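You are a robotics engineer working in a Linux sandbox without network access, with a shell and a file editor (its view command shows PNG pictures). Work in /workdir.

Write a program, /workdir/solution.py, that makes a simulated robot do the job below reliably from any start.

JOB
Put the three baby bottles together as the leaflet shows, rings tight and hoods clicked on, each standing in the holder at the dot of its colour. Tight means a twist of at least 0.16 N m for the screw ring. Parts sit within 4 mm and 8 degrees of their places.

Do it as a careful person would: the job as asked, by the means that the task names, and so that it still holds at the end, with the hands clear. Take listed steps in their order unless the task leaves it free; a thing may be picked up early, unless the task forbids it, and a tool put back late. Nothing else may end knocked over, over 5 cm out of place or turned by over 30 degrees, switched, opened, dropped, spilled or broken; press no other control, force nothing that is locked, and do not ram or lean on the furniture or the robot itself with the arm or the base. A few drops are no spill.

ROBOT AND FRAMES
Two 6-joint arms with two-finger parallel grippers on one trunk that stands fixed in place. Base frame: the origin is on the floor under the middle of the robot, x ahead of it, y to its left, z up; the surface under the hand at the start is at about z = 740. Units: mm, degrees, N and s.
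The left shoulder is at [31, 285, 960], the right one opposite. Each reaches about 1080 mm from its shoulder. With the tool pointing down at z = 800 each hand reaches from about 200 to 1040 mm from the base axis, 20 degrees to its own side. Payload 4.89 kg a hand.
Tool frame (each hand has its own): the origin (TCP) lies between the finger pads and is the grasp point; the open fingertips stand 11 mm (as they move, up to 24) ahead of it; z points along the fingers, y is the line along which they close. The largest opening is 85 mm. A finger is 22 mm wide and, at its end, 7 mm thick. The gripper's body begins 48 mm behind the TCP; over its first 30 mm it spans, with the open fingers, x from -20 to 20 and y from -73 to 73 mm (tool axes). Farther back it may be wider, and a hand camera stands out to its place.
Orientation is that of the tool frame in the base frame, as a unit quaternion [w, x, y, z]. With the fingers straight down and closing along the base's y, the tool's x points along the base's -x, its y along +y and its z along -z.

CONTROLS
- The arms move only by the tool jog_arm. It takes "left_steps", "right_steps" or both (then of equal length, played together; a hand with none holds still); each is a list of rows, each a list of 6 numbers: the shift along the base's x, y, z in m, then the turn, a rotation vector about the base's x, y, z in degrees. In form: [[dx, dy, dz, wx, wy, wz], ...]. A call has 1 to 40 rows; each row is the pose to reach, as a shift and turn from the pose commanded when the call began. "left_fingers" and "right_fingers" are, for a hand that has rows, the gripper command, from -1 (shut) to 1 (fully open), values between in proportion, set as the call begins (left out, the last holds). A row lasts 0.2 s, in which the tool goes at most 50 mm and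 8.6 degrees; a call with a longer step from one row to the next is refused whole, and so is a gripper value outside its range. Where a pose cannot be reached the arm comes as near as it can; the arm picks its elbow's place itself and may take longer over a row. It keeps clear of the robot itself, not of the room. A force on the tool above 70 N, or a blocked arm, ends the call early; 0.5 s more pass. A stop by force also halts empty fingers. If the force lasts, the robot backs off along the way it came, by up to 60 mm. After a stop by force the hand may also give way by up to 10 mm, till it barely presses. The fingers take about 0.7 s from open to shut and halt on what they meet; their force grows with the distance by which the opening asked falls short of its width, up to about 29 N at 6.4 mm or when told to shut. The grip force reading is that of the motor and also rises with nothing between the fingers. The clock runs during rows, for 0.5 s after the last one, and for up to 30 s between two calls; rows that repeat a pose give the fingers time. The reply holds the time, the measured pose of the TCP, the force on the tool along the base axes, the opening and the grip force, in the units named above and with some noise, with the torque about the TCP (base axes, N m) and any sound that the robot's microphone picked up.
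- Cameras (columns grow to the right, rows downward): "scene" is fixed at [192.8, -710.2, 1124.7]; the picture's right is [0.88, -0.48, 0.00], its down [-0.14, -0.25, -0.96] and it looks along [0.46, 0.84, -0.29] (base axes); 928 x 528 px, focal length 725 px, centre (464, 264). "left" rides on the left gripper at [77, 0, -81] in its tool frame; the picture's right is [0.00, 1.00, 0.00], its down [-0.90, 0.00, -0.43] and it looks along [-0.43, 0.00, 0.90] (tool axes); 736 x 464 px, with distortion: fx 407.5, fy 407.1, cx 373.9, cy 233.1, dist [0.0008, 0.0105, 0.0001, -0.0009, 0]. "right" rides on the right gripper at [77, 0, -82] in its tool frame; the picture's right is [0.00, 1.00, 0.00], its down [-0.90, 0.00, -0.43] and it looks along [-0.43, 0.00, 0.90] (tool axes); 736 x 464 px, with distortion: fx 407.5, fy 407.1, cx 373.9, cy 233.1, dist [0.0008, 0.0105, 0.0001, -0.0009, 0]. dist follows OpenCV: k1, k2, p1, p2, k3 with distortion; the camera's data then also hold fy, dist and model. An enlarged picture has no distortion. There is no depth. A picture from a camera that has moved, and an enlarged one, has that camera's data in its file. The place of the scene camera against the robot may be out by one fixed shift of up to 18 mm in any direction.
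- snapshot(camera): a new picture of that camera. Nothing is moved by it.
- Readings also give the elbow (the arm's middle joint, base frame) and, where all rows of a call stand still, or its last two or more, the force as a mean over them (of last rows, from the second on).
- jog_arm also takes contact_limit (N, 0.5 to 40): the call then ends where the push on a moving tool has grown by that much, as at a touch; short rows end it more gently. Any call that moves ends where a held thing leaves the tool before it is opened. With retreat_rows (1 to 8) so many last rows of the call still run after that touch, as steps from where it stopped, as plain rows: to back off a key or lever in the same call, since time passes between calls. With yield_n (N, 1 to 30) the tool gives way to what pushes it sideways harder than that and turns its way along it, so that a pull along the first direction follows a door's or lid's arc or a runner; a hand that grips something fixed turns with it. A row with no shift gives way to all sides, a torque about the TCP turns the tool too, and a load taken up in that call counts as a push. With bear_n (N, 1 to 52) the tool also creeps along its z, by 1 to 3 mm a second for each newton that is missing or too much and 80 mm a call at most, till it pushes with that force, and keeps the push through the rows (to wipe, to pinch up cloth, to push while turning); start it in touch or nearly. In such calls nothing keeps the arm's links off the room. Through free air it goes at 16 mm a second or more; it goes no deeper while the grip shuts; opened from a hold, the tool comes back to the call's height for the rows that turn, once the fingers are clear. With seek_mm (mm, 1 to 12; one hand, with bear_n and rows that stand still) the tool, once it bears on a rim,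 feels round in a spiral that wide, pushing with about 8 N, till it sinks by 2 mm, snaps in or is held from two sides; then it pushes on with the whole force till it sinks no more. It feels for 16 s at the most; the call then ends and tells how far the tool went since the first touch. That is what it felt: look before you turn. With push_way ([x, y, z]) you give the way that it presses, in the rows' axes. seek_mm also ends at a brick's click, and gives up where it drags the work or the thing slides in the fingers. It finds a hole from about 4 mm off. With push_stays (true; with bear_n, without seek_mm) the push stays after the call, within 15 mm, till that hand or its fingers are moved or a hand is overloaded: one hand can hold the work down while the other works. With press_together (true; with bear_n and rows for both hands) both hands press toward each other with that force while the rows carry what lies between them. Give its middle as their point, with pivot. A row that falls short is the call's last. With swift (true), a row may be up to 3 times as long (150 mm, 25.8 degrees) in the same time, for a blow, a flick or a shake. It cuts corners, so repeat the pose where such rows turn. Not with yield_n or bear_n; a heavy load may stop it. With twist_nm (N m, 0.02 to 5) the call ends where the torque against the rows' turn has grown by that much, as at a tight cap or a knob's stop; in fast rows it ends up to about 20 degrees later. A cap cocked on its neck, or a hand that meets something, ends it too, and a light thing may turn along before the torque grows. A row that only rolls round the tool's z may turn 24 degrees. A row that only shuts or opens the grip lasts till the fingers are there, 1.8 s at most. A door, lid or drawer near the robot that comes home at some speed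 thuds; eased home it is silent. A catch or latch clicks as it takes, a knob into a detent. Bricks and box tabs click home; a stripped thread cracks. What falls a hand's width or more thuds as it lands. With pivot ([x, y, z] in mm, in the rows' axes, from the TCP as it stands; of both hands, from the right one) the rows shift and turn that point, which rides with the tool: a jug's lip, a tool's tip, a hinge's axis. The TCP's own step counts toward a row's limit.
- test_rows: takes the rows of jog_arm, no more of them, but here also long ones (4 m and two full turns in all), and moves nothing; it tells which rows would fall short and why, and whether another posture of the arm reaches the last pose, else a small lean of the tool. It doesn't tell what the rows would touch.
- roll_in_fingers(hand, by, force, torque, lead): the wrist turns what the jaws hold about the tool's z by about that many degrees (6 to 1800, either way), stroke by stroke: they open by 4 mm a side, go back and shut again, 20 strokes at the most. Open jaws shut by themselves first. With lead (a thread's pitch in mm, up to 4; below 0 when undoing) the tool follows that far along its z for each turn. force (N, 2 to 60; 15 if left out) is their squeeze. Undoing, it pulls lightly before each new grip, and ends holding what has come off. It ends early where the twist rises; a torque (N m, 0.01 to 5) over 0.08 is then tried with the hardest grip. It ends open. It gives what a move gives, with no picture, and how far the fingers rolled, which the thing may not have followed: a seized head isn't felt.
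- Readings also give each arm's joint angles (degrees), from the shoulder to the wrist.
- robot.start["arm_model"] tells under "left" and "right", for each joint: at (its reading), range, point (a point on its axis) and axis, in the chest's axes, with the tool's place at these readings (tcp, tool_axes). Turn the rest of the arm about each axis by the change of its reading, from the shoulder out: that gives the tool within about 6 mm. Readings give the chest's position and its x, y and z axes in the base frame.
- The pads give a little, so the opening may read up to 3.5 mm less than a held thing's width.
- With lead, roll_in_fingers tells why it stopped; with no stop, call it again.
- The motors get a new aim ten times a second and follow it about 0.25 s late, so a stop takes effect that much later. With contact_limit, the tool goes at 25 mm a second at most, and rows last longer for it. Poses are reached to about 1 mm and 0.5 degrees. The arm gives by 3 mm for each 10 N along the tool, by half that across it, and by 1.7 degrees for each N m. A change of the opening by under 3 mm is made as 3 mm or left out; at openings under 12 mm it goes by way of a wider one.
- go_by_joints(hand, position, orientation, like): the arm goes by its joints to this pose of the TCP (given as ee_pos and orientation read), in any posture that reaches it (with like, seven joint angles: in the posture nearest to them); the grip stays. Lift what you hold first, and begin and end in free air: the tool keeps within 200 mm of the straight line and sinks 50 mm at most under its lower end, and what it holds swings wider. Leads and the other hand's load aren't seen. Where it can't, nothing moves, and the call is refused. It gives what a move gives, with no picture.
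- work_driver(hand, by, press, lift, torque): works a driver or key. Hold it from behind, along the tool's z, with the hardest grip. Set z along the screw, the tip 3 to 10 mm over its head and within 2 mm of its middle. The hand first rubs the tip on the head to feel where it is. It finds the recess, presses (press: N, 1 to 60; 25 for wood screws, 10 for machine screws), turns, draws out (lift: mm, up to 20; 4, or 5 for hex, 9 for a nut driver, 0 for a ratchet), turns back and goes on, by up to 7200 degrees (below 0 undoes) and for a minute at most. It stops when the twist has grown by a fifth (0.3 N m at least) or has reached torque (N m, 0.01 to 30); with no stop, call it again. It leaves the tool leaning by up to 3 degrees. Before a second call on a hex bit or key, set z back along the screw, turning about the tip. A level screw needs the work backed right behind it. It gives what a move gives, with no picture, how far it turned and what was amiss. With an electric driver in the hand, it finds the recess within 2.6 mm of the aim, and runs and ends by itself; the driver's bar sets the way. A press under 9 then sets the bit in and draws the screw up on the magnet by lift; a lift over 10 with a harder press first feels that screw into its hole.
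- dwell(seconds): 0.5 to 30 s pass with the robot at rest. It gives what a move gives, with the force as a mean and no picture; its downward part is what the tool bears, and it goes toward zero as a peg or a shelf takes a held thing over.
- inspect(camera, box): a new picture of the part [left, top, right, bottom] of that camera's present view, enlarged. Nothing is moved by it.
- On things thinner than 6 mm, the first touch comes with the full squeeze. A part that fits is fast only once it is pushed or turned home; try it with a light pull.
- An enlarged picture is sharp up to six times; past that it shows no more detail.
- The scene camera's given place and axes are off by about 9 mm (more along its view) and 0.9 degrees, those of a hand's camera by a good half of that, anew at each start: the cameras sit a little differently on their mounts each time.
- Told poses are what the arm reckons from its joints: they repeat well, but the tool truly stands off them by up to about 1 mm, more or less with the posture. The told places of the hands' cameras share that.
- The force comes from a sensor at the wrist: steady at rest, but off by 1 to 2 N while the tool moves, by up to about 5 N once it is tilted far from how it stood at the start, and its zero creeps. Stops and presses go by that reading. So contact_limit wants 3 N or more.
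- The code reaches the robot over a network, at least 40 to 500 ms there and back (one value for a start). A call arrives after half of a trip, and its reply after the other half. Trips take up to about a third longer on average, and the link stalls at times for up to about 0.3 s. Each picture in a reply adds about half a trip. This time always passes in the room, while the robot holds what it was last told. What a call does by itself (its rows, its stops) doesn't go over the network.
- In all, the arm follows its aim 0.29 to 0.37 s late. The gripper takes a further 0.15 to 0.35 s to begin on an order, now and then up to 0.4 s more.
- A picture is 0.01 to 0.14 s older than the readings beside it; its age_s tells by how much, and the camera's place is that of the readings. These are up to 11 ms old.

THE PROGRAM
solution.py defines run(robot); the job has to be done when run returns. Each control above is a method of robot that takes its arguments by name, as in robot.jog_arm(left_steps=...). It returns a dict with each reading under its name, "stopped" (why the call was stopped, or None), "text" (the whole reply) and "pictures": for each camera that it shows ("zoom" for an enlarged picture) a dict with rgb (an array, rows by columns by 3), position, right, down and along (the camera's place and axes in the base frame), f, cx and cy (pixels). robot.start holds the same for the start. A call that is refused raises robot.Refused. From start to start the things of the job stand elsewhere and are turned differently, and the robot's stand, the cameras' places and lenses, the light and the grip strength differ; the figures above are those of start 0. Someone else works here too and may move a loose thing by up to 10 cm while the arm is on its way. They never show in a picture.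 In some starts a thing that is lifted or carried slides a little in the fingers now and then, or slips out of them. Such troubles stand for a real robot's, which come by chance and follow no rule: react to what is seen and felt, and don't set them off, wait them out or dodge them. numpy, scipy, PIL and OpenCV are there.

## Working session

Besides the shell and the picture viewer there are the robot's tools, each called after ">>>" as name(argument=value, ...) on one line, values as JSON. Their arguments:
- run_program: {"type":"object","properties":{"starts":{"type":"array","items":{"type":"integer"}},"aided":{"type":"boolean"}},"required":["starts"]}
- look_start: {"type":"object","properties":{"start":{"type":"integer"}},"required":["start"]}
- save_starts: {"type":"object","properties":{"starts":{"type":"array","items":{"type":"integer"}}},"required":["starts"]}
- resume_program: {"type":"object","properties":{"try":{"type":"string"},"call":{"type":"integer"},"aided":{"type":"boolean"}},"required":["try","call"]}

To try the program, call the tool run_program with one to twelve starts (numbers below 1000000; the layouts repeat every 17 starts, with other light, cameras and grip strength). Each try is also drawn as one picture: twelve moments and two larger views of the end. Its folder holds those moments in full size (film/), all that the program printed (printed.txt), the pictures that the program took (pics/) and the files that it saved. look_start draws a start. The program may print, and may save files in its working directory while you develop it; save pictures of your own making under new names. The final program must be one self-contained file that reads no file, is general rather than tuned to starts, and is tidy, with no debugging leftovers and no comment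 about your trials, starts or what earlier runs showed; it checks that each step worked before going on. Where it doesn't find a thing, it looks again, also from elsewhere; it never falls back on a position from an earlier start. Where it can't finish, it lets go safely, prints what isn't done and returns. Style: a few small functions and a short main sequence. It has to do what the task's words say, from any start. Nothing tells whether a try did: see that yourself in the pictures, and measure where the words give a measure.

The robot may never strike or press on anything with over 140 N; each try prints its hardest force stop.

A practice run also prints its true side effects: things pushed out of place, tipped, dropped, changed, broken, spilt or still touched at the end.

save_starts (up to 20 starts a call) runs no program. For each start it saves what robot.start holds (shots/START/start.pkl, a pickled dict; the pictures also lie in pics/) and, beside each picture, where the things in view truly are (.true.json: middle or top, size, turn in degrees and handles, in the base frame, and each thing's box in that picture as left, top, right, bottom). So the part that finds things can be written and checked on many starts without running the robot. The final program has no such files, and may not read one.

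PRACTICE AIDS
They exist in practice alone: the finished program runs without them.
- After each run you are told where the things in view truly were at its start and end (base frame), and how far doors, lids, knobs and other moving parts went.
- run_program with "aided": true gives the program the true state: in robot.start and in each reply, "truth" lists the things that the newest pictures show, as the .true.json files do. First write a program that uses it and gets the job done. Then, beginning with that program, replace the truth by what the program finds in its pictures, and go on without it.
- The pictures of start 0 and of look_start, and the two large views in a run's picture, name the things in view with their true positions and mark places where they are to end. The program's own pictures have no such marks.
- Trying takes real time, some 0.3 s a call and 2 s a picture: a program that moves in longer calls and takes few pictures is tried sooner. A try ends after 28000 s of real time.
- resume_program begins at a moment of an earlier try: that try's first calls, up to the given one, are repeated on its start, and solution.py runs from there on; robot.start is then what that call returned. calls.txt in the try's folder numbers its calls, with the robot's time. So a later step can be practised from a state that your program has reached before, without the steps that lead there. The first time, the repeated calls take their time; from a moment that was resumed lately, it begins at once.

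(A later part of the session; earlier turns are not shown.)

>>> run_program(starts=[103,104,108,113,112,116,117,118,110,120,122,123], aided=true)

```text
start 103: the program ran to its end; ended at 1658 s after 943 calls; force stops 2, the hardest at 70 N; side effects: none; picture: runs/019_start103/film.png
truly, at the start (base frame, mm): bottle holder middle [619.0, 35.0, 767.0], turned -89.0 degrees; baby bottle middle [782.0, -92.0, 805.0], turned -80.0 degrees; vent insert middle [530.0, 132.0, 760.0], turned 101.0 degrees; bottle teat middle [487.0, -110.0, 768.0], turned -88.0 degrees; baby bottle middle [763.0, 346.0, 805.0], turned -69.0 degrees; vent insert middle [549.0, 369.0, 760.0], turned -73.0 degrees; bottle teat middle [504.0, 19.0, 768.0], turned 55.0 degrees; baby bottle middle [895.0, -225.0, 765.0], turned 93.0 degrees; vent insert middle [529.0, -55.0, 760.0], turned 82.0 degrees; bottle teat middle [477.0, -251.0, 764.0], turned 71.0 degrees; screw ring middle [626.0, 256.0, 759.0], turned 84.0 degrees; bottle hood middle [622.0, -152.0, 772.0], turned -69.0 degrees; screw ring middle [673.0, -319.0, 758.0], turned -86.0 degrees; bottle hood middle [766.0, 220.0, 772.0], turned 26.0 degrees; screw ring middle [633.0, 364.0, 759.0], turned 41.0 degrees; bottle hood middle [769.0, 93.0, 772.0], turned -8.0 degrees
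truly, at the end (base frame, mm): bottle holder middle [588.0, 172.0, 767.0], turned -64.0 degrees; baby bottle middle [560.0, 253.0, 811.0], turned -65.0 degrees; bottle teat middle [635.0, 99.0, 886.0], turned -79.0 degrees; baby bottle middle [597.0, 177.0, 811.0], turned -45.0 degrees; baby bottle middle [634.0, 99.0, 811.0], turned 99.0 degrees; screw ring middle [560.0, 253.0, 865.0], turned -60.0 degrees; bottle hood middle [560.0, 253.0, 888.0], turned -5.0 degrees; screw ring middle [597.0, 177.0, 865.0], turned -147.0 degrees; bottle hood middle [597.0, 177.0, 888.0], turned 48.0 degrees; screw ring middle [634.0, 99.0, 865.0], turned -125.0 degrees; bottle hood middle [634.0, 99.0, 888.0], turned 17.0 degrees; cross handle middle [515.0, 645.0, 748.0], turned -70.0 degrees; valve shroud middle [600.0, 635.0, 757.0], turned -90.0 degrees; index cap middle [525.0, 730.0, 746.0], turned -90.0 degrees; base ring middle [600.0, 715.0, 744.0], turned -90.0 degrees; enamel tray middle [515.0, -755.0, 754.0], turned -90.0 degrees
The teal bottle, at its hood: the teal hood found nothing to rest on; looking again.
All three bottles are put together.

start 104: the program ran to its end; ended at 1722 s after 1004 calls; force stops 1, the hardest at 70 N; side effects: none; picture: runs/019_start104/film.png
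truly, at the start (base frame, mm): bottle holder middle [626.0, 140.0, 767.0], turned -90.0 degrees; baby bottle middle [781.0, -28.0, 805.0], turned -132.0 degrees; vent insert middle [479.0, 434.0, 755.0], turned 115.0 degrees; bottle teat middle [484.0, -208.0, 764.0], turned -55.0 degrees; baby bottle middle [728.0, 487.0, 805.0], turned 98.0 degrees; vent insert middle [527.0, 119.0, 760.0], turned 38.0 degrees; bottle teat middle [537.0, -47.0, 768.0], turned -25.0 degrees; baby bottle middle [779.0, -117.0, 805.0], turned 151.0 degrees; vent insert middle [518.0, 277.0, 760.0], turned -128.0 degrees; bottle teat middle [554.0, -225.0, 763.0], turned 18.0 degrees; screw ring middle [683.0, 326.0, 759.0], turned 144.0 degrees; bottle hood middle [694.0, -81.0, 772.0], turned 105.0 degrees; screw ring middle [620.0, -166.0, 759.0], turned 163.0 degrees; bottle hood middle [772.0, 317.0, 772.0], turned -172.0 degrees; screw ring middle [617.0, 427.0, 759.0], turned -113.0 degrees; bottle hood middle [736.0, 224.0, 772.0], turned -4.0 degrees
truly, at the end (base frame, mm): bottle holder middle [579.0, 492.0, 767.0], turned -69.0 degrees; baby bottle middle [554.0, 576.0, 810.0], turned -68.0 degrees; vent insert middle [555.0, 576.0, 862.0], turned 123.0 degrees; bottle teat middle [484.0, -208.0, 764.0], turned -55.0 degrees; baby bottle middle [589.0, 496.0, 811.0], turned 113.0 degrees; vent insert middle [547.0, 44.0, 760.0], turned 38.0 degrees; bottle teat middle [537.0, -47.0, 768.0], turned -25.0 degrees; baby bottle middle [620.0, 417.0, 812.0], turned -159.0 degrees; vent insert middle [589.0, 497.0, 862.0], turned -102.0 degrees; bottle teat middle [554.0, -225.0, 763.0], turned 18.0 degrees; screw ring middle [695.0, 337.0, 759.0], turned 130.0 degrees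; bottle hood middle [694.0, -81.0, 772.0], turned 105.0 degrees; screw ring middle [620.0, -166.0, 759.0], turned 163.0 degrees; bottle hood middle [772.0, 317.0, 772.0], turned -172.0 degrees; screw ring middle [541.0, 641.0, 749.0], turned -93.0 degrees; bottle hood middle [736.0, 224.0, 772.0], turned -4.0 degrees
The teal bottle, at its bottle: the teal bottle would not go onto its seat; looking again.
The yellow bottle, at its bottle: the yellow bottle would not go onto its seat; looking again.
The pink bottle, at its vent: the fingers missed the vent; looking again.
The pink bottle, at its vent: no free way for the right arm; looking again.
The pink bottle, at its vent: no free way for the right arm; looking again.
The pink bottle, at its vent: no free way for the right arm; looking again.
The teal bottle, at its teat: no free way for the right arm; looking again.
The teal bottle, at its teat: no free way for the right arm; looking again.
The teal bottle, at its teat: no free way for the right arm; looking again.
The yellow bottle, at its teat: no free way for the right arm; looking again.
The yellow bottle, at its teat: no free way for the right arm; looking again.
The yellow bottle, at its teat: no free way for the right arm; looking again.
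Not done: vent (pink), teat (teal), teat (yellow), teat (pink), ring (teal), ring (yellow), ring (pink), hood

start 108: the program ran to its end; ended at 1669 s after 926 calls; force stops 0; side effects: none; picture: runs/019_start108/film.png
truly, at the start (base frame, mm): bottle holder middle [626.0, 90.0, 767.0], turned -90.0 degrees; baby bottle middle [785.0, -5.0, 805.0], turned 56.0 degrees; vent insert middle [619.0, 460.0, 755.0], turned 26.0 degrees; bottle teat middle [498.0, 214.0, 768.0], turned 180.0 degrees; baby bottle middle [780.0, 420.0, 805.0], turned -115.0 degrees; vent insert middle [539.0, 117.0, 760.0], turned 41.0 degrees; bottle teat middle [479.0, -82.0, 764.0], turned 21.0 degrees; baby bottle middle [783.0, -146.0, 805.0], turned 20.0 degrees; vent insert middle [714.0, 388.0, 760.0], turned -3.0 degrees; bottle teat middle [817.0, -217.0, 763.0], turned 148.0 degrees; screw ring middle [645.0, 290.0, 759.0], turned -90.0 degrees; bottle hood middle [620.0, -113.0, 772.0], turned 93.0 degrees; screw ring middle [626.0, -199.0, 759.0], turned 139.0 degrees; bottle hood middle [779.0, 290.0, 772.0], turned -142.0 degrees; screw ring middle [628.0, 362.0, 759.0], turned -68.0 degrees; bottle hood middle [759.0, 122.0, 772.0], turned 131.0 degrees
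truly, at the end (base frame, mm): bottle holder middle [627.0, 95.0, 767.0], turned -90.0 degrees; baby bottle middle [636.0, 181.0, 811.0], turned 44.0 degrees; baby bottle middle [635.0, 95.0, 811.0], turned -157.0 degrees; baby bottle middle [636.0, 9.0, 811.0], turned 4.0 degrees; bottle teat middle [637.0, 8.0, 886.0], turned 164.0 degrees; screw ring middle [636.0, 181.0, 865.0], turned 112.0 degrees; bottle hood middle [636.0, 181.0, 888.0], turned 120.0 degrees; screw ring middle [635.0, 95.0, 865.0], turned -55.0 degrees; bottle hood middle [635.0, 95.0, 888.0], turned -142.0 degrees; screw ring middle [636.0, 9.0, 865.0], turned 104.0 degrees; bottle hood middle [636.0, 9.0, 888.0], turned 162.0 degrees; cross handle middle [515.0, 695.0, 748.0], turned -70.0 degrees; enamel tray middle [515.0, -705.0, 754.0], turned -90.0 degrees; valve shroud middle [600.0, 685.0, 757.0], turned -90.0 degrees
The yellow bottle, at its bottle: the left arm was stopped in row 3 (left hand): the held thing left the tool;
The teal bottle, at its hood: the teal hood found nothing to rest on; looking again.
All three bottles are put together.

start 113: the program ran to its end; ended at 1628 s after 824 calls; force stops 0; side effects: none; picture: runs/019_start113/film.png
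truly, at the start (base frame, mm): bottle holder middle [714.0, 71.0, 767.0], turned -174.0 degrees; baby bottle middle [772.0, -64.0, 805.0], turned -64.0 degrees; vent insert middle [568.0, 191.0, 760.0], turned -69.0 degrees; bottle teat middle [864.0, -186.0, 763.0], turned 142.0 degrees; baby bottle middle [831.0, 430.0, 805.0], turned -94.0 degrees; vent insert middle [528.0, 393.0, 755.0], turned -65.0 degrees; bottle teat middle [541.0, 60.0, 768.0], turned 175.0 degrees; baby bottle middle [740.0, -205.0, 805.0], turned 64.0 degrees; vent insert middle [670.0, 230.0, 760.0], turned -65.0 degrees; bottle teat middle [565.0, -152.0, 768.0], turned 100.0 degrees; screw ring middle [695.0, 300.0, 759.0], turned -91.0 degrees; bottle hood middle [675.0, -39.0, 772.0], turned -56.0 degrees; screw ring middle [659.0, -217.0, 757.0], turned 74.0 degrees; bottle hood middle [795.0, 340.0, 772.0], turned -90.0 degrees; screw ring middle [716.0, 443.0, 759.0], turned -22.0 degrees; bottle hood middle [840.0, 262.0, 772.0], turned -104.0 degrees
truly, at the end (base frame, mm): bottle holder middle [714.0, 72.0, 767.0], turned -175.0 degrees; baby bottle middle [800.0, 71.0, 811.0], turned -121.0 degrees; bottle teat middle [629.0, 56.0, 886.0], turned 48.0 degrees; baby bottle middle [715.0, 62.0, 811.0], turned 166.0 degrees; baby bottle middle [629.0, 56.0, 811.0], turned -21.0 degrees; screw ring middle [800.0, 71.0, 865.0], turned 6.0 degrees; bottle hood middle [800.0, 71.0, 888.0], turned -127.0 degrees; screw ring middle [715.0, 62.0, 865.0], turned -99.0 degrees; bottle hood middle [715.0, 62.0, 888.0], turned -174.0 degrees; screw ring middle [629.0, 56.0, 865.0], turned 54.0 degrees; bottle hood middle [629.0, 56.0, 888.0], turned 170.0 degrees; enamel tray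 middle [565.0, -655.0, 754.0], turned -90.0 degrees
All three bottles are put together.

start 112: the program ran to its end; ended at 1764 s after 1264 calls; force stops 0; side effects: none; picture: runs/019_start112/film.png
truly, at the start (base frame, mm): bottle holder middle [729.0, 75.0, 767.0], turned -87.0 degrees; baby bottle middle [856.0, -43.0, 805.0], turned -73.0 degrees; vent insert middle [662.0, 387.0, 760.0], turned 40.0 degrees; bottle teat middle [588.0, -114.0, 764.0], turned -102.0 degrees; baby bottle middle [841.0, 427.0, 805.0], turned -71.0 degrees; vent insert middle [646.0, 59.0, 760.0], turned 59.0 degrees; bottle teat middle [650.0, -32.0, 768.0], turned -6.0 degrees; baby bottle middle [882.0, -172.0, 805.0], turned 171.0 degrees; vent insert middle [624.0, 282.0, 760.0], turned -154.0 degrees; bottle teat middle [698.0, -272.0, 768.0], turned 108.0 degrees; screw ring middle [739.0, 276.0, 759.0], turned -87.0 degrees; bottle hood middle [749.0, -94.0, 772.0], turned -2.0 degrees; screw ring middle [776.0, -256.0, 759.0], turned -37.0 degrees; bottle hood middle [820.0, 257.0, 772.0], turned -178.0 degrees; screw ring middle [747.0, 422.0, 759.0], turned -60.0 degrees; bottle hood middle [835.0, 173.0, 772.0], turned -23.0 degrees
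truly, at the end (base frame, mm): bottle holder middle [752.0, 98.0, 767.0], turned -89.0 degrees; baby bottle middle [759.0, 187.0, 813.0], turned -45.0 degrees; vent insert middle [763.0, 12.0, 862.0], turned 27.0 degrees; bottle teat middle [588.0, -114.0, 764.0], turned -102.0 degrees; baby bottle middle [761.0, 98.0, 811.0], turned -84.0 degrees; vent insert middle [758.0, 192.0, 864.0], turned 78.0 degrees; bottle teat middle [707.0, 187.0, 774.0], turned 9.0 degrees; baby bottle middle [763.0, 12.0, 811.0], turned 157.0 degrees; vent insert middle [761.0, 98.0, 862.0], turned -152.0 degrees; bottle teat middle [698.0, -272.0, 768.0], turned 108.0 degrees; screw ring middle [739.0, 276.0, 759.0], turned -87.0 degrees; bottle hood middle [749.0, -94.0, 772.0], turned -2.0 degrees; screw ring middle [776.0, -256.0, 759.0], turned -37.0 degrees; bottle hood middle [820.0, 257.0, 772.0], turned -178.0 degrees; screw ring middle [747.0, 422.0, 759.0], turned -60.0 degrees; bottle hood middle [835.0, 173.0, 772.0], turned -23.0 degrees
The teal bottle, at its bottle: the holder is not where it was; looking again.
The teal bottle, at its teat: the teat does not sit right; looking again.
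The teal bottle, at its teat: the holder was not found; looking again.
The teal bottle, at its teat: the holder was not found; looking again.
The yellow bottle, at its teat: the holder was not found; looking again.
The yellow bottle, at its teat: the holder was not found; looking again.
The yellow bottle, at its teat: the holder was not found; looking again.
The yellow bottle, at its teat: the holder was not found; looking again.
The pink bottle, at its teat: the holder was not found; looking again.
The pink bottle, at its teat: the holder was not found; looking again.
The pink bottle, at its teat: the holder was not found; looking again.
The pink bottle, at its teat: the holder was not found; looking again.
Not done: teat (teal), teat (yellow), teat (pink), ring (teal), ring (yellow), ring (pink), hood (teal), hood

start 116: the program ran to its end; ended at 1806 s after 826 calls; force stops 1, the hardest at 70 N; side effects: none; picture: runs/019_start116/film.png
truly, at the start (base frame, mm): bottle holder middle [676.0, 40.0, 767.0], turned -90.0 degrees; baby bottle middle [790.0, -121.0, 805.0], turned -136.0 degrees; vent insert middle [558.0, 37.0, 760.0], turned 138.0 degrees; bottle teat middle [712.0, -263.0, 768.0], turned 92.0 degrees; baby bottle middle [805.0, 359.0, 805.0], turned 5.0 degrees; vent insert middle [576.0, 413.0, 755.0], turned 0.0 degrees; bottle teat middle [523.0, -289.0, 763.0], turned -82.0 degrees; baby bottle middle [821.0, -293.0, 805.0], turned 37.0 degrees; vent insert middle [579.0, 182.0, 760.0], turned 43.0 degrees; bottle teat middle [548.0, -96.0, 768.0], turned 49.0 degrees; screw ring middle [673.0, 242.0, 759.0], turned -17.0 degrees; bottle hood middle [681.0, -181.0, 772.0], turned -64.0 degrees; screw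 ring middle [656.0, -267.0, 759.0], turned 176.0 degrees; bottle hood middle [795.0, 240.0, 772.0], turned -90.0 degrees; screw ring middle [721.0, 345.0, 759.0], turned 56.0 degrees; bottle hood middle [839.0, 57.0, 772.0], turned 103.0 degrees
truly, at the end (base frame, mm): bottle holder middle [678.0, 41.0, 767.0], turned -90.0 degrees; baby bottle middle [688.0, 127.0, 811.0], turned -151.0 degrees; baby bottle middle [688.0, 41.0, 811.0], turned 5.0 degrees; bottle teat middle [687.0, -45.0, 886.0], turned -75.0 degrees; baby bottle middle [687.0, -45.0, 811.0], turned 36.0 degrees; screw ring middle [688.0, 127.0, 865.0], turned 171.0 degrees; bottle hood middle [688.0, 127.0, 888.0], turned -75.0 degrees; screw ring middle [688.0, 41.0, 865.0], turned -9.0 degrees; bottle hood middle [688.0, 41.0, 888.0], turned -90.0 degrees; screw ring middle [687.0, -45.0, 865.0], turned -117.0 degrees; bottle hood middle [687.0, -45.0, 888.0], turned 117.0 degrees
The teal bottle, at its hood: the teal hood found nothing to rest on; looking again.
All three bottles are put together.

start 117: the program ran to its end; ended at 1638 s after 831 calls; force stops 0; side effects: none; picture: runs/019_start117/film.png
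truly, at the start (base frame, mm): bottle holder middle [621.0, 86.0, 767.0], turned -88.0 degrees; baby bottle middle [773.0, -84.0, 805.0], turned -50.0 degrees; vent insert middle [480.0, 419.0, 760.0], turned -31.0 degrees; bottle teat middle [786.0, -270.0, 764.0], turned 157.0 degrees; baby bottle middle [774.0, 437.0, 805.0], turned -164.0 degrees; vent insert middle [564.0, 320.0, 760.0], turned -89.0 degrees; bottle teat middle [476.0, -107.0, 763.0], turned 75.0 degrees; baby bottle middle [738.0, -179.0, 805.0], turned -141.0 degrees; vent insert middle [512.0, -5.0, 760.0], turned -179.0 degrees; bottle teat middle [584.0, -125.0, 768.0], turned -48.0 degrees; screw ring middle [633.0, 286.0, 759.0], turned -88.0 degrees; bottle hood middle [658.0, -90.0, 772.0], turned -162.0 degrees; screw ring middle [659.0, -223.0, 759.0], turned -173.0 degrees; bottle hood middle [715.0, 318.0, 772.0], turned 162.0 degrees; screw ring middle [693.0, 429.0, 759.0], turned 127.0 degrees; bottle hood middle [737.0, 215.0, 772.0], turned -165.0 degrees
truly, at the end (base frame, mm): bottle holder middle [622.0, 86.0, 767.0], turned -88.0 degrees; baby bottle middle [628.0, 172.0, 811.0], turned -64.0 degrees; bottle teat middle [633.0, 0.0, 886.0], turned -118.0 degrees; baby bottle middle [631.0, 86.0, 811.0], turned -178.0 degrees; baby bottle middle [633.0, 0.0, 811.0], turned -155.0 degrees; screw ring middle [628.0, 172.0, 865.0], turned 99.0 degrees; bottle hood middle [628.0, 172.0, 888.0], turned 139.0 degrees; screw ring middle [631.0, 86.0, 865.0], turned 15.0 degrees; bottle hood middle [631.0, 86.0, 888.0], turned 122.0 degrees; screw ring middle [633.0, 0.0, 865.0], turned -61.0 degrees; bottle hood middle [633.0, 0.0, 888.0], turned -149.0 degrees; cross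 handle middle [515.0, 695.0, 748.0], turned -70.0 degrees; enamel tray middle [515.0, -705.0, 754.0], turned -90.0 degrees; valve shroud middle [600.0, 685.0, 757.0], turned -90.0 degrees
The yellow bottle, at its hood: the yellow hood found nothing to rest on; looking again.
All three bottles are put together.

start 118: the program ran to its end; ended at 1566 s after 815 calls; force stops 0; side effects: none; picture: runs/019_start118/film.png
truly, at the start (base frame, mm): bottle holder middle [626.0, 90.0, 767.0], turned -90.0 degrees; baby bottle middle [773.0, -86.0, 805.0], turned 60.0 degrees; vent insert middle [491.0, 357.0, 760.0], turned -101.0 degrees; bottle teat middle [523.0, 93.0, 768.0], turned -12.0 degrees; baby bottle middle [893.0, 442.0, 766.0], turned -99.0 degrees; vent insert middle [475.0, 278.0, 750.0], turned 107.0 degrees; bottle teat middle [526.0, -19.0, 768.0], turned 45.0 degrees; baby bottle middle [795.0, -201.0, 805.0], turned -70.0 degrees; vent insert middle [543.0, 153.0, 760.0], turned 14.0 degrees; bottle teat middle [520.0, -247.0, 768.0], turned 136.0 degrees; screw ring middle [645.0, 290.0, 759.0], turned -90.0 degrees; bottle hood middle [660.0, -86.0, 772.0], turned -65.0 degrees; screw ring middle [612.0, -222.0, 759.0], turned -22.0 degrees; bottle hood middle [786.0, 318.0, 772.0], turned 51.0 degrees; screw ring middle [671.0, 419.0, 759.0], turned 103.0 degrees; bottle hood middle [722.0, 215.0, 772.0], turned 100.0 degrees
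truly, at the end (base frame, mm): bottle holder middle [626.0, 96.0, 767.0], turned -90.0 degrees; baby bottle middle [634.0, 181.0, 811.0], turned 45.0 degrees; baby bottle middle [636.0, 96.0, 811.0], turned -120.0 degrees; baby bottle middle [636.0, 9.0, 811.0], turned -70.0 degrees; bottle teat middle [635.0, 9.0, 886.0], turned 137.0 degrees; screw ring middle [634.0, 181.0, 865.0], turned 95.0 degrees; bottle hood middle [634.0, 181.0, 888.0], turned -126.0 degrees; screw ring middle [636.0, 96.0, 865.0], turned 167.0 degrees; bottle hood middle [636.0, 96.0, 888.0], turned 47.0 degrees; screw ring middle [636.0, 9.0, 865.0], turned -92.0 degrees; bottle hood middle [636.0, 9.0, 888.0], turned 135.0 degrees; enamel tray middle [515.0, -705.0, 754.0], turned -90.0 degrees; valve shroud middle [600.0, 685.0, 757.0], turned -90.0 degrees
The yellow bottle, at its vent: the fingers missed the vent; looking again.
All three bottles are put together.

start 110: the program ran to its end; ended at 1321 s after 745 calls; force stops 0; side effects: none; picture: runs/019_start110/film.png
truly, at the start (base frame, mm): bottle holder middle [677.0, 151.0, 767.0], turned -92.0 degrees; baby bottle middle [767.0, -32.0, 805.0], turned -98.0 degrees; vent insert middle [633.0, 441.0, 760.0], turned -130.0 degrees; bottle teat middle [609.0, -87.0, 768.0], turned -146.0 degrees; baby bottle middle [825.0, 473.0, 805.0], turned 52.0 degrees; vent insert middle [562.0, 99.0, 760.0], turned -99.0 degrees; bottle teat middle [550.0, -212.0, 763.0], turned 133.0 degrees; baby bottle middle [801.0, -129.0, 805.0], turned -43.0 degrees; vent insert middle [596.0, 383.0, 760.0], turned 132.0 degrees; bottle teat middle [538.0, -97.0, 768.0], turned -158.0 degrees; screw ring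 middle [722.0, 333.0, 759.0], turned -115.0 degrees; bottle hood middle [688.0, -49.0, 772.0], turned -92.0 degrees; screw ring middle [614.0, -167.0, 759.0], turned 178.0 degrees; bottle hood middle [804.0, 346.0, 772.0], turned -92.0 degrees; screw ring middle [741.0, 462.0, 759.0], turned -123.0 degrees; bottle hood middle [789.0, 185.0, 772.0], turned 83.0 degrees
truly, at the end (base frame, mm): bottle holder middle [678.0, 156.0, 767.0], turned -92.0 degrees; baby bottle middle [691.0, 242.0, 811.0], turned -70.0 degrees; baby bottle middle [687.0, 156.0, 811.0], turned 35.0 degrees; bottle teat middle [685.0, 71.0, 886.0], turned 134.0 degrees; baby bottle middle [685.0, 71.0, 811.0], turned -60.0 degrees; screw ring middle [691.0, 242.0, 865.0], turned 40.0 degrees; bottle hood middle [691.0, 242.0, 888.0], turned -65.0 degrees; screw ring middle [687.0, 156.0, 865.0], turned -10.0 degrees; bottle hood middle [687.0, 156.0, 888.0], turned -98.0 degrees; screw ring middle [685.0, 71.0, 865.0], turned 47.0 degrees; bottle hood middle [685.0, 71.0, 888.0], turned 21.0 degrees; enamel tray middle [565.0, -655.0, 754.0], turned -90.0 degrees; cross handle middle [565.0, 745.0, 748.0], turned -70.0 degrees
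All three bottles are put together.

start 120: the program ran to its end; ended at 1871 s after 843 calls; force stops 0; side effects: none; picture: runs/019_start120/film.png
truly, at the start (base frame, mm): bottle holder middle [619.0, 34.0, 767.0], turned -89.0 degrees; baby bottle middle [782.0, -92.0, 805.0], turned -80.0 degrees; vent insert middle [530.0, 132.0, 760.0], turned 101.0 degrees; bottle teat middle [486.0, -110.0, 768.0], turned -88.0 degrees; baby bottle middle [763.0, 346.0, 805.0], turned -69.0 degrees; vent insert middle [549.0, 368.0, 760.0], turned -73.0 degrees; bottle teat middle [504.0, 19.0, 768.0], turned 55.0 degrees; baby bottle middle [895.0, -226.0, 765.0], turned 93.0 degrees; vent insert middle [529.0, -55.0, 760.0], turned 82.0 degrees; bottle teat middle [477.0, -251.0, 764.0], turned 71.0 degrees; screw ring middle [626.0, 256.0, 759.0], turned 84.0 degrees; bottle hood middle [622.0, -153.0, 772.0], turned -69.0 degrees; screw ring middle [673.0, -319.0, 758.0], turned -86.0 degrees; bottle hood middle [766.0, 220.0, 772.0], turned 26.0 degrees; screw ring middle [634.0, 364.0, 759.0], turned 41.0 degrees; bottle hood middle [769.0, 93.0, 772.0], turned -8.0 degrees
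truly, at the end (base frame, mm): bottle holder middle [620.0, 35.0, 767.0], turned -89.0 degrees; baby bottle middle [627.0, 122.0, 811.0], turned -95.0 degrees; baby bottle middle [628.0, 35.0, 811.0], turned -70.0 degrees; bottle teat middle [631.0, -53.0, 886.0], turned 84.0 degrees; baby bottle middle [630.0, -52.0, 811.0], turned 75.0 degrees; screw ring middle [627.0, 122.0, 865.0], turned -89.0 degrees; bottle hood middle [627.0, 122.0, 888.0], turned -101.0 degrees; screw ring middle [628.0, 35.0, 865.0], turned -171.0 degrees; bottle hood middle [628.0, 35.0, 888.0], turned 26.0 degrees; screw ring middle [630.0, -52.0, 865.0], turned -146.0 degrees; bottle hood middle [630.0, -52.0, 888.0], turned 8.0 degrees; cross handle middle [515.0, 645.0, 748.0], turned -70.0 degrees; valve shroud middle [600.0, 635.0, 757.0], turned -90.0 degrees; index cap middle [525.0, 730.0, 746.0], turned -90.0 degrees; base ring middle [600.0, 715.0, 744.0], turned -90.0 degrees; enamel tray middle [515.0, -755.0, 754.0], turned -90.0 degrees
All three bottles are put together.

start 122: the program ran to its end; ended at 1863 s after 1027 calls; force stops 0; side effects: none; picture: runs/019_start122/film.png
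truly, at the start (base frame, mm): bottle holder middle [728.0, 110.0, 767.0], turned 13.0 degrees; baby bottle middle [835.0, -61.0, 805.0], turned 4.0 degrees; vent insert middle [585.0, 313.0, 760.0], turned 119.0 degrees; bottle teat middle [641.0, -9.0, 768.0], turned 60.0 degrees; baby bottle middle [953.0, 471.0, 766.0], turned 99.0 degrees; vent insert middle [549.0, 169.0, 760.0], turned 132.0 degrees; bottle teat middle [650.0, -80.0, 768.0], turned 172.0 degrees; baby bottle middle [836.0, -170.0, 805.0], turned -62.0 degrees; vent insert middle [778.0, 441.0, 760.0], turned 45.0 degrees; bottle teat middle [564.0, -21.0, 768.0], turned 164.0 degrees; screw ring middle [676.0, 296.0, 759.0], turned -3.0 degrees; bottle hood middle [729.0, -84.0, 772.0], turned -114.0 degrees; screw ring middle [679.0, -201.0, 759.0], turned -166.0 degrees; bottle hood middle [827.0, 326.0, 772.0], turned 39.0 degrees; screw ring middle [672.0, 452.0, 759.0], turned -159.0 degrees; bottle hood middle [775.0, 230.0, 772.0], turned 92.0 degrees
truly, at the end (base frame, mm): bottle holder middle [728.0, 106.0, 767.0], turned 13.0 degrees; baby bottle middle [643.0, 95.0, 811.0], turned 88.0 degrees; baby bottle middle [726.0, 114.0, 811.0], turned -71.0 degrees; baby bottle middle [811.0, 134.0, 811.0], turned 53.0 degrees; screw ring middle [643.0, 95.0, 865.0], turned -72.0 degrees; bottle hood middle [643.0, 95.0, 888.0], turned -16.0 degrees; screw ring middle [726.0, 114.0, 865.0], turned 109.0 degrees; bottle hood middle [726.0, 114.0, 888.0], turned 142.0 degrees; screw ring middle [811.0, 134.0, 865.0], turned 124.0 degrees; bottle hood middle [811.0, 134.0, 888.0], turned -152.0 degrees; enamel tray middle [565.0, -655.0, 754.0], turned -90.0 degrees
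The yellow bottle, at its bottle: the left arm was stopped in row 2 (left hand): the held thing left the tool;
The pink bottle, at its vent: the fingers missed the vent; looking again.
The teal bottle, at its hood: the teal hood found nothing to rest on; looking again.
The pink bottle, at its hood: the pink hood found nothing to rest on; looking again.
All three bottles are put together.

start 123: the program ran to its end; ended at 1771 s after 869 calls; force stops 0; side effects: none; picture: runs/019_start123/film.png
truly, at the start (base frame, mm): bottle holder middle [718.0, 74.0, 767.0], turned 2.0 degrees; baby bottle middle [823.0, -44.0, 805.0], turned -135.0 degrees; vent insert middle [702.0, 504.0, 750.0], turned -150.0 degrees; bottle teat middle [584.0, -130.0, 768.0], turned 125.0 degrees; baby bottle middle [814.0, 457.0, 805.0], turned 108.0 degrees; vent insert middle [590.0, 502.0, 755.0], turned 69.0 degrees; bottle teat middle [550.0, -202.0, 768.0], turned -171.0 degrees; baby bottle middle [818.0, -196.0, 805.0], turned -40.0 degrees; vent insert middle [592.0, 208.0, 760.0], turned -3.0 degrees; bottle teat middle [726.0, -136.0, 768.0], turned -77.0 degrees; screw ring middle [736.0, 325.0, 759.0], turned 151.0 degrees; bottle hood middle [695.0, -60.0, 772.0], turned -90.0 degrees; screw ring middle [688.0, -223.0, 756.0], turned 79.0 degrees; bottle hood middle [824.0, 322.0, 772.0], turned 148.0 degrees; screw ring middle [695.0, 430.0, 759.0], turned -90.0 degrees; bottle hood middle [827.0, 205.0, 772.0], turned 178.0 degrees
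truly, at the end (base frame, mm): bottle holder middle [722.0, 75.0, 767.0], turned 2.0 degrees; baby bottle middle [637.0, 79.0, 811.0], turned -60.0 degrees; baby bottle middle [722.0, 83.0, 811.0], turned -175.0 degrees; bottle teat middle [808.0, 88.0, 886.0], turned -36.0 degrees; baby bottle middle [808.0, 88.0, 811.0], turned 80.0 degrees; screw ring middle [637.0, 79.0, 865.0], turned 70.0 degrees; bottle hood middle [637.0, 79.0, 888.0], turned 18.0 degrees; screw ring middle [722.0, 83.0, 865.0], turned 88.0 degrees; bottle hood middle [722.0, 83.0, 888.0], turned -121.0 degrees; screw ring middle [808.0, 88.0, 865.0], turned 174.0 degrees; bottle hood middle [808.0, 88.0, 888.0], turned -90.0 degrees; enamel tray middle [565.0, -655.0, 754.0], turned -90.0 degrees
The teal bottle, at its hood: the teal hood found nothing to rest on; looking again.
All three bottles are put together.
```

```bash
cd /workdir; grep -n "  \* " runs/019_start{103,104,116}/log.txt | grep -v "as much as was asked\|torque grew\|heard: snap" | cut -c1-300; python3 dev/t_sum.py 019_start{103,104} | cut -c1-330 | head -60
```

```text
runs/019_start103/log.txt:402: 768 1367.5       * stopped in row 5 (right hand): the force on the tool passed its limit at 70 N (the readings are from after the [] [622.6 265.8 893.4] F [-2.1 -4.  19.9]
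runs/019_start103/log.txt:405: 772 1374.2       * stopped in row 3 (right hand): the force on the tool passed its limit at 70 N (the readings are from after the [] [531.5 246.5 893.5] F [ 1.7 -2.8  7.8]
runs/019_start103/log.txt:408: 775 1377.6       * stopped in row 3 (right hand): the held thing left the tool; the commanded pose is now the measured one [] [560.  287.8 906.6] F [ 0.3 -0.5 -0.4]
runs/019_start104/log.txt:164: 308  497.5       * stopped in row 3 (left hand): the force on the tool passed its limit at 70 N (the readings are from after the  [] [583.6 597.1 943.8] F [0.1 0.4 1.9]
runs/019_start116/log.txt:138: 311  650.5      * stopped in row 1 (right hand): the force on the tool passed its limit at 70 N (the readings are from after the [] [548.5 -95.5 779.2] F [0.4 0.5 1.9]
== 019_start103
   mount right [0.32, 2.24, 2.87, -0.26, 0.06, -0.46] white [0.56, -3.67] 18 H[628.8  35.5 756. ] 0.92
   mount left [0.53, 8.64, -2.57, -0.13, 0.55, 0.27] white [-2.62, 0.05] 18 H[629.7  34.4 756. ] 0.95
   mount left [-0.36, 8.38, -3.34, -0.18, 0.73, 0.25] white [-2.85, -0.15] 28 H[629.6  34.4 756. ] 0.95
   mount right [-0.3, 1.81, 2.45, -0.32, 0.18, -0.51] white [0.55, -4.0] 28 H[628.8  35.6 756. ] 0.96

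 104 bottle teal   S(t1/0 .84/.55) b(.73/.50 e-0.6,1.3 d0.4) g48.7 T24.0 T-0.2 b(.90/.68 e-1.2,0.6 d1.3) 
 133 bottle yellow S(t1/0 .91/.48) b(.89/.48 e-0.2,0.3 d0.6) g48.4 T25.2 T24.9 T25.8 T26.1 T-0.1 b(.88/.64 e0.3,-1. d0.6) 
 172 bottle pink   S(t90/90 .97/.58) MOVE b(.97/.59 e0.,0.4 d0.4) g49.9 T-0.1 S(t89/90 .91/.37) MOVE b(.95/.73 e0.,-0. d0.3) g32.9 T1.1 S(t0/0 .90/.50) b(.85/.54 e-0.8,0.8 d0.4) g47.1 T24.2 T24.8 T25.4 T25.7 T25.1 T24.3 T0.0 b(.89/.63 e-1.3,1. d2.2) 
 268 vent teal     S(t2/0 1/.60) v(1/.79 e0.6,-0.1 d0.3) g33.5 b(.87/.65 e0.2,-0.7 d1.4) T5.7 v(1/.84 e0.8,-1. d0.6) 
 296 vent yellow   S(t2/0 .99/.59) v(1/.79 e-0.9,1. d0.6) g33.5 b(.86/.72 e-1.1,-0.2 d1.2) T5.3 v(1/.90 e0.2,0.5 d0.6) 
 324 vent pink     S(t1/0 .97/.57) v(.98/.67 e1.,-0.7 d0.8) g33.5 b(.88/.54 e-0.9,-0. d2.5) T5.0 v(.99/.85 e0.7,-0.4 d1.7) 
 354 teat teal     S(t0/0 .74/.58) t(.68/.61 e1.,-1.1 d0.6) g18.0 v(1/.42 e1.,-0.8 d1.0) T4.6 T-2.3 g26.0 t(.56/.42 e1.1,-0.8 d1.0) 
 385 teat yellow   S(t31/32 .88/.49) MOVE t(.93/.52 e-1.1,0.1 d0.0) g17.7 T1.5 S(t0/0 .83/.63) t(.69/.67 e0.,0.6 d0.5) g17.7 v(1/.50 e0.,-0. d1.3) T3.8 T-1.3 g25.1 t(.68/.60 e-0.,1.1 d1.1) 
 442 teat pink     S(t1/0 .76/.58) t(.67/.72 e-0.7,1.1 d0.8) g17.7 v(1/.48 e-0.2,0.5 d1.1) T3.9 g25.1 t(.65/.63 e-0.4,1.2 d1.1) 
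 472 ring teal     S(t1/0 .94/.72) r(.92/.77 e1.2,-0.7 d0.4) t(.71/.29 e1.5,-1.2 d1.9) T6.3 T-0.1 r(.94/.59 e0.8,0.2 d2.2) b(1/.90 e2.8,0.8 d0.4) r(.98/.62 e0.,0.1 d1.8) r r r r r r81/0.25 r2/0.28 
 554 ring yellow   S(t23/23 .98/.67) MOVE r(.99/.59 e-0.7,0.7 d0.6) T1.1 S(t0/0 .98/.70) r(.88/.77 e-0.6,1.1 d0.4) t(.81/.49 e0.1,0.6 d1.7) T5.5 r(.48/.55 e0.1,0.2 d1.0) b(.99/.71 e0.2,-0.1 d0.6) g51.1 r(.63/.55 e0.7,-0.1 d0.8) r r r r r r81/0.26 r1/0.30 
 657 ring pink     S(t0/0 .91/.59) r(.87/.68 e1.1,-0.4 d0.8) t(.76/.37 e0.9,-1.1 d0.9) T-0.4 r(.93/.61 e0.6,-0.5 d1.4) b(.99/.74 e2.2,-0. d0.9) g51.5 r(.94/.59 e-0.9,0.8 d2.0) r r r r r r84/0.31 r7/0.28 
 736 hood teal     S(t0/0 1/.87) h(1/.90 e-0.1,0.7 d0.2) g45.6 r(.89/.43 e-0.8,0.9 d1.7) T5.6 
   ##  765 1360.8  The teal bottle, at its hood: the teal hood found nothing to rest on; looking again. 
 805 hood teal     S(t110/109 .97/.68) MOVE h(.94/.65 e1.1,0.3 d1.4) g45.0 T-0.8 S(t0/0 1/.81) h(1/.93 e0.8,-0.8 d0.4) g45.9 r(.91/.28 e0.1,0.2 d1.4) T-0.8 h(.92/.57 e0.8,-0.5 d0.8) g0.0 T-0.4 SNAP 
 866 hood yellow   S(t1/0 .89/.63) h(.93/.61 e0.3,0.2 d0.2) g45.9 r(.48/.30 e1.4,0. d0.4) T5.1 T-1.5 h(.72/.44 e0.1,-1. d1.0) g0.0 T-0.6 SNAP 
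 906 hood pink     S(t0/0 .99/.81) h(.99/.85 e0.7,-0.1 d0.5) g45.6 r(.91/.43 e0.4,-0.7 d0.7) T-0.9 h(.92/.67 e0.4,-0.3 d0.4) g0.0 T-0.6 SNAP 
   ##  943 1658.1  All three bottles are put together. 
   ##  943 1658.1  END cpu 61
== 019_start104
   mount right [5.53, 0.41, -0.08, 0.3, -0.02, 0.39] white [3.63, -3.03] 16 H[637.4 140.5 756. ] -0.20
   mount left [-4.19, -0.69, -0.42, 0.66, 0.25, 0.04] white [-1.68, -0.68] 16 H[636.8 140.6 756. ] -0.15
   mount left [-4.83, -0.71, -0.57, 0.66, 0.36, 0.04] white [-1.66, -0.56] 26 H[636.7 140.6 756. ] -0.13
   mount right [4.76, -0.08, -0.37, 0.22, 0.11, 0.36] white [3.78, -3.38] 26 H[637.4 140.5 756. ] -0.16

 104 bottle teal   S(t1/0 .84/.57) b(.79/.46 e-0.3,0.9 d1.5) g47.5 T25.7 T25.2 T27.8 T26.8 T25.5 T24.8 T25.1 T26.0 T28.2 T27.4 T26.6 T23.7 T25.5 T27.9 
   ##  168  265.3  The teal bottle, at its bottle: the teal bottle would not go onto its seat; looking again. T-0.1 
 205 bottle teal   S(t1/0 .94/.59) b(.90/.42 e0.9,0.8 d0.9) g47.5 T0.0 b(.93/.63 e0.1,0.9 d1.6) 
 230 bottle yellow S(t0/0 .90/.54) b(.93/.46 e0.8,0.8 d0.3) g48.5 T41.1 T40.4 T42.6 T41.4 T41.3 T41.3 T16.8 T16.9 T16.9 T16.7 T17.1 T17.0 T16.7 T17.0 
   ##  292  470.6  The yellow bottle, at its bottle: the yellow bottle would not go onto its seat; looking again. T18.8 T0.0 
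 345 bottle yellow S(t1/0 .80/.44) b(.73/.44 e0.3,1.5 d0.4) g49.2 T0.0 b(.84/.58 e-0.,1.2 d0.3) 
 370 bottle pink   S(t1/0 .95/.60) MOVE b(.89/.36 e1.4,0.3 d0.5) g47.3 T0.0 S(t0/0 .95/.63) b(.91/.46 e0.8,0.9 d0.1) g48.7 T-0.0 b(.91/.26 e-0.5,0.1 d0.9) 
 424 vent teal     S(t34/33 1/.59) MOVE v(.98/.56 e0.1,0.5 d0.1) g33.1 T1.1 S(t2/0 1/.60) v(1/.71 e0.4,0.6 d0.1) g33.1 b(.77/.55 e0.9,0.9 d2.4) T4.6 v(1/.68 e0.2,0.7 d0.4) 
 478 vent yellow   S(t3/0 .98/.61) v(.99/.72 e0.8,0.8 d0.3) g33.6 b(.65/.57 e0.2,0.5 d0.7) T5.8 v(1/.69 e0.6,0.8 d1.4) 
 505 vent pink     S(t2/0 .99/.61) v(1/.73 e0.8,0.8 d0.6) g0.0 
   ##  519  885.2  The pink bottle, at its vent: the fingers missed the vent; looking again. S(t106/0 .09/.25) S(t7/0 .05/.31) 
   ##  580  987.8  The pink bottle, at its vent: no free way for the right arm; looking again. S(t0/0 .11/.40) S(t1/0 .04/.36) 
   ##  633 1077.1  The pink bottle, at its vent: no free way for the right arm; looking again. S(t103/0 .14/.25) S(t12/0 .03/.31) 
   ##  686 1169.1  The pink bottle, at its vent: no free way for the right arm; looking again. S(t106/0 .08/.26) S(t10/0 .04/.31) 
   ##  739 1262.3  The teal bottle, at its teat: no free way for the right arm; looking again. S(t1/0 .11/.37) S(t11/0 .03/.29) 
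   ##  792 1353.4  The teal bottle, at its teat: no free way for the right arm; looking again. S(t1/0 .11/.39) S(t120/0 .03/.28) 
   ##  845 1445.2  The teal bottle, at its teat: no free way for the right arm; looking again. S(t106/0 .09/.26) S(t1/0 .04/.36) 
   ##  898 1536.0  The yellow bottle, at its teat: no free way for the right arm; looking again. S(t106/0 .08/.25) S(t2/0 .04/.38) 
   ##  951 1628.3  The yellow bottle, at its teat: no free way for the right arm; looking again. S(t1/0 .11/.39) S(t1/0 .04/.35) 
   ## 1004 1721.6  The yellow bottle, at its teat: no free way for the right arm; looking again. 
   ## 1004 1721.6  Not done: vent (pink), teat (teal), teat (yellow), teat (pink), ring (teal), ring (yellow), ring (pink), hood (teal), hood (yellow), hood 
   ## 1004 1721.6  END cpu 134
```

```bash
cd /workdir && cat tmp/drop_*.txt | cut -c1-330
```

```text
teat 110 L90>t37 1s | L65>t20 2s | L-90>t37 1s | L100>t37 1s | L65>t20 2s | L-65>t20 2s | L-65>t20 2s | L-50>t20 2s | L-90>t37 2s | L65>t20 1s
vent 78 L35>t0 1s | L-35>t0 1s | L65>t0 1s | L35>t0 1s | L50>t0 1s | L-35>t0 1s | L-50>t0 1s | L-20>t0 1s | L65>t0 1s | L50>t0 1s
vent 180 L135>t78 L-35>t0 2s | L135>t78 L35>t0 2s | L135>t78 L35>t0 2s | L135>t78 L35>t0 2s | NONE(near 0)1s | L135>t78 L35>t0 2s | L135>t78 L50>t0 1s | L135>t78 L50>t0 1s | L135>t78 L50>t0 2s | L-124>t78 L-35>t0 1s
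ring 180 L-114>t60 1s | L-114>t60 1s | L-114>t60 1s | L-114>t60 1s | L-114>t60 2s | L-114>t60 1s | L-114>t60 2s | NONE(near -1)3s | L-114>t60 2s | L-114>t60 2s
hood 90 L50>t0 1s | L-35>t0 1s | L50>t0 1s | L50>t0 1s | L-50>t0 1s | L65>t0 1s | L-35>t0 1s | L50>t0 1s | L-35>t0 1s | L65>t0 1s
hood 112 L-65>t22 1s | L-50>t0 1s | NONE(near -4)1s | L100>t41 1s | L-50>t0 1s | L-50>t0 1s | L65>t0 1s | L90>t22 1s | L65>t0 1s | L65>t0 1s
hood 180 L-135>t90 L65>t0 1s | L-135>t90 L90>t22 2s | L135>t90 L35>t0 2s | L-135>t90 L-65>t22 2s | L135>t90 L50>t0 2s | L-135>t90 L65>t0 2s | L135>t90 L35>t0 2s | NONE(near -13)1s | L135>t90 L50>t0 2s | L135>t90 L65>t0 2s
bottle 90 L50>t0 1s | L50>t0 1s | L-50>t0 1s | L50>t0 1s | L-65>t0 1s | L-50>t0 1s | L-50>t0 1s | L-65>t0 1s | L50>t0 1s | L50>t0 1s
bottle 180 L-135>t90 L-35>t0 2s | L-135>t90 L-65>t0 1s | L-135>t90 L-35>t0 2s | L135>t90 L50>t0 2s | L115>t90 L50>t0 2s | L-135>t90 L-65>t0 1s | L135>t90 L65>t0 2s | L115>t90 L50>t0 2s | L115>t90 L50>t0 2s | L135>t90 L50>t0 2s
teat 110 L100>t37 1s | L65>t20 2s | L65>t20 2s | L100>t37 1s | L100>t37 1s | L-50>t20 2s | L-65>t20 1s | L90>t37 1s | L-115>t110 L100>t37 4s | L90>t37 1s
vent 78 L-50>t0 1s | L35>t0 1s | L-50>t0 1s | L-35>t0 1s | L-50>t0 1s | L35>t0 1s | L-35>t0 1s | NONE(near 9)2s | NONE(near -4)2s | L-50>t0 1s
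vent 180 L-124>t78 L50>t0 2s | L-124>t78 L50>t0 1s | L-124>t78 L65>t0 2s | L135>t78 L50>t0 2s | L-114>t78 L35>t0 1s | L135>t78 L35>t0 2s | L-124>t78 L35>t0 1s | L-124>t78 L50>t0 3s | L135>t78 L-35>t0 1s | L-124>t78 L-35>t0 1s
ring 180 L-114>t60 2s | L-114>t60 1s | L-114>t60 1s | L-114>t60 2s | L-114>t60 2s | L-135>t90 L-90>t60 4s | L-114>t60 2s | L-135>t90 L-90>t60 5s | L-114>t60 2s | L135>t90 L65>t32 5s
hood 90 L-35>t0 1s | L50>t0 1s | L-35>t0 1s | L-35>t0 1s | L-35>t0 1s | L-50>t0 1s | L-35>t0 1s | L-35>t0 1s | L-35>t0 1s | L-65>t22 2s
hood 112 L90>t22 1s | L65>t0 0s | L65>t0 1s | L-65>t22 1s | L100>t41 1s | L-65>t22 1s | L65>t0 1s | L90>t22 1s | L90>t22 1s | L65>t0 1s
hood 180 L135>t90 L50>t0 2s | L-135>t90 L65>t0 2s | L-135>t90 L-50>t0 1s | L135>t90 L50>t0 2s | L-135>t90 L50>t0 1s | L-135>t90 L65>t0 1s | L-135>t90 L-50>t0 1s | L135>t90 L35>t0 2s | L135>t90 L35>t0 1s | L-135>t90 L-50>t0 1s
bottle 90 L65>t0 1s | L-65>t0 1s | L50>t0 1s | L50>t0 1s | L50>t0 1s | L50>t0 1s | L-50>t0 1s | L-65>t0 1s | L-65>t0 1s | L50>t0 1s
bottle 180 L115>t90 L50>t0 2s | L135>t90 L65>t0 2s | L135>t90 L50>t0 2s | L135>t90 L50>t0 2s | L-135>t90 L-65>t0 2s | L115>t90 L50>t0 2s | L-135>t90 L-35>t0 2s | L-135>t90 L-65>t0 1s | L115>t90 L50>t0 1s | L135>t90 L65>t0 2s
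teat 110 L65>t20 2s | L-90>t37 2s | L-90>t37 1s | L-65>t20 1s | L90>t37 1s | L90>t37 1s | L-65>t20 2s | L-65>t20 2s | L65>t20 2s | L-90>t37 2s
vent 78 L-35>t0 1s | L65>t0 1s | L65>t0 1s | L35>t0 1s | NONE(near 1)1s | L50>t0 1s | L-20>t0 1s | L35>t0 1s | NONE(near -6)2s | L35>t0 1s
vent 180 L135>t78 L-65>t24 2s | L135>t78 L-35>t0 2s | L135>t78 L-35>t0 2s | L135>t78 L-50>t0 2s | NONE(near -0)2s | L-124>t78 L50>t0 1s | L-124>t78 L-65>t24 2s | L135>t78 L-35>t0 1s | L-124>t78 L-35>t0 2s | L135>t78 L35>t0 2s
ring 180 L-114>t60 2s | L-114>t60 2s | L-114>t60 2s | L-114>t60 2s | L-114>t60 2s | L-114>t60 2s | L-114>t60 2s | L-114>t60 2s | L-124>t90 L-90>t60 5s | L135>t90 L65>t32 5s
hood 90 L-35>t0 1s | L65>t0 1s | L90>t22 1s | L35>t0 1s | L35>t0 1s | L65>t0 1s | L-50>t0 1s | L90>t22 1s | L90>t22 1s | L-35>t0 1s
hood 112 L90>t22 1s | L100>t41 1s | L90>t22 1s | L65>t0 1s | L65>t0 1s | L65>t0 1s | L90>t22 0s | L-50>t0 0s | L100>t41 1s | L65>t0 1s
hood 180 L-135>t90 L65>t0 2s | L-135>t90 L-65>t22 2s | L135>t90 L-35>t0 1s | L135>t90 L50>t0 1s | L135>t90 L50>t0 1s | L135>t90 L-35>t0 1s | L-135>t90 L-50>t0 1s | L-135>t90 L65>t0 1s | L-135>t90 L-35>t0 1s | L-135>t90 L65>t0 1s
bottle 90 NONE(near -36)3s | L50>t0 1s | L-50>t0 1s | L-35>t0 1s | L-50>t0 1s | L50>t0 1s | L-35>t0 1s | L50>t0 1s | L-50>t0 1s | L-35>t0 1s
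bottle 180 L135>t90 L50>t0 2s | L-135>t90 L-65>t0 2s | L115>t90 L50>t0 2s | L135>t90 L50>t0 1s | L135>t90 L50>t0 1s | L-135>t90 L-65>t0 1s | L115>t90 L50>t0 1s | L115>t90 L50>t0 2s | L-135>t90 L-65>t0 1s | L135>t90 L65>t0 2s
```

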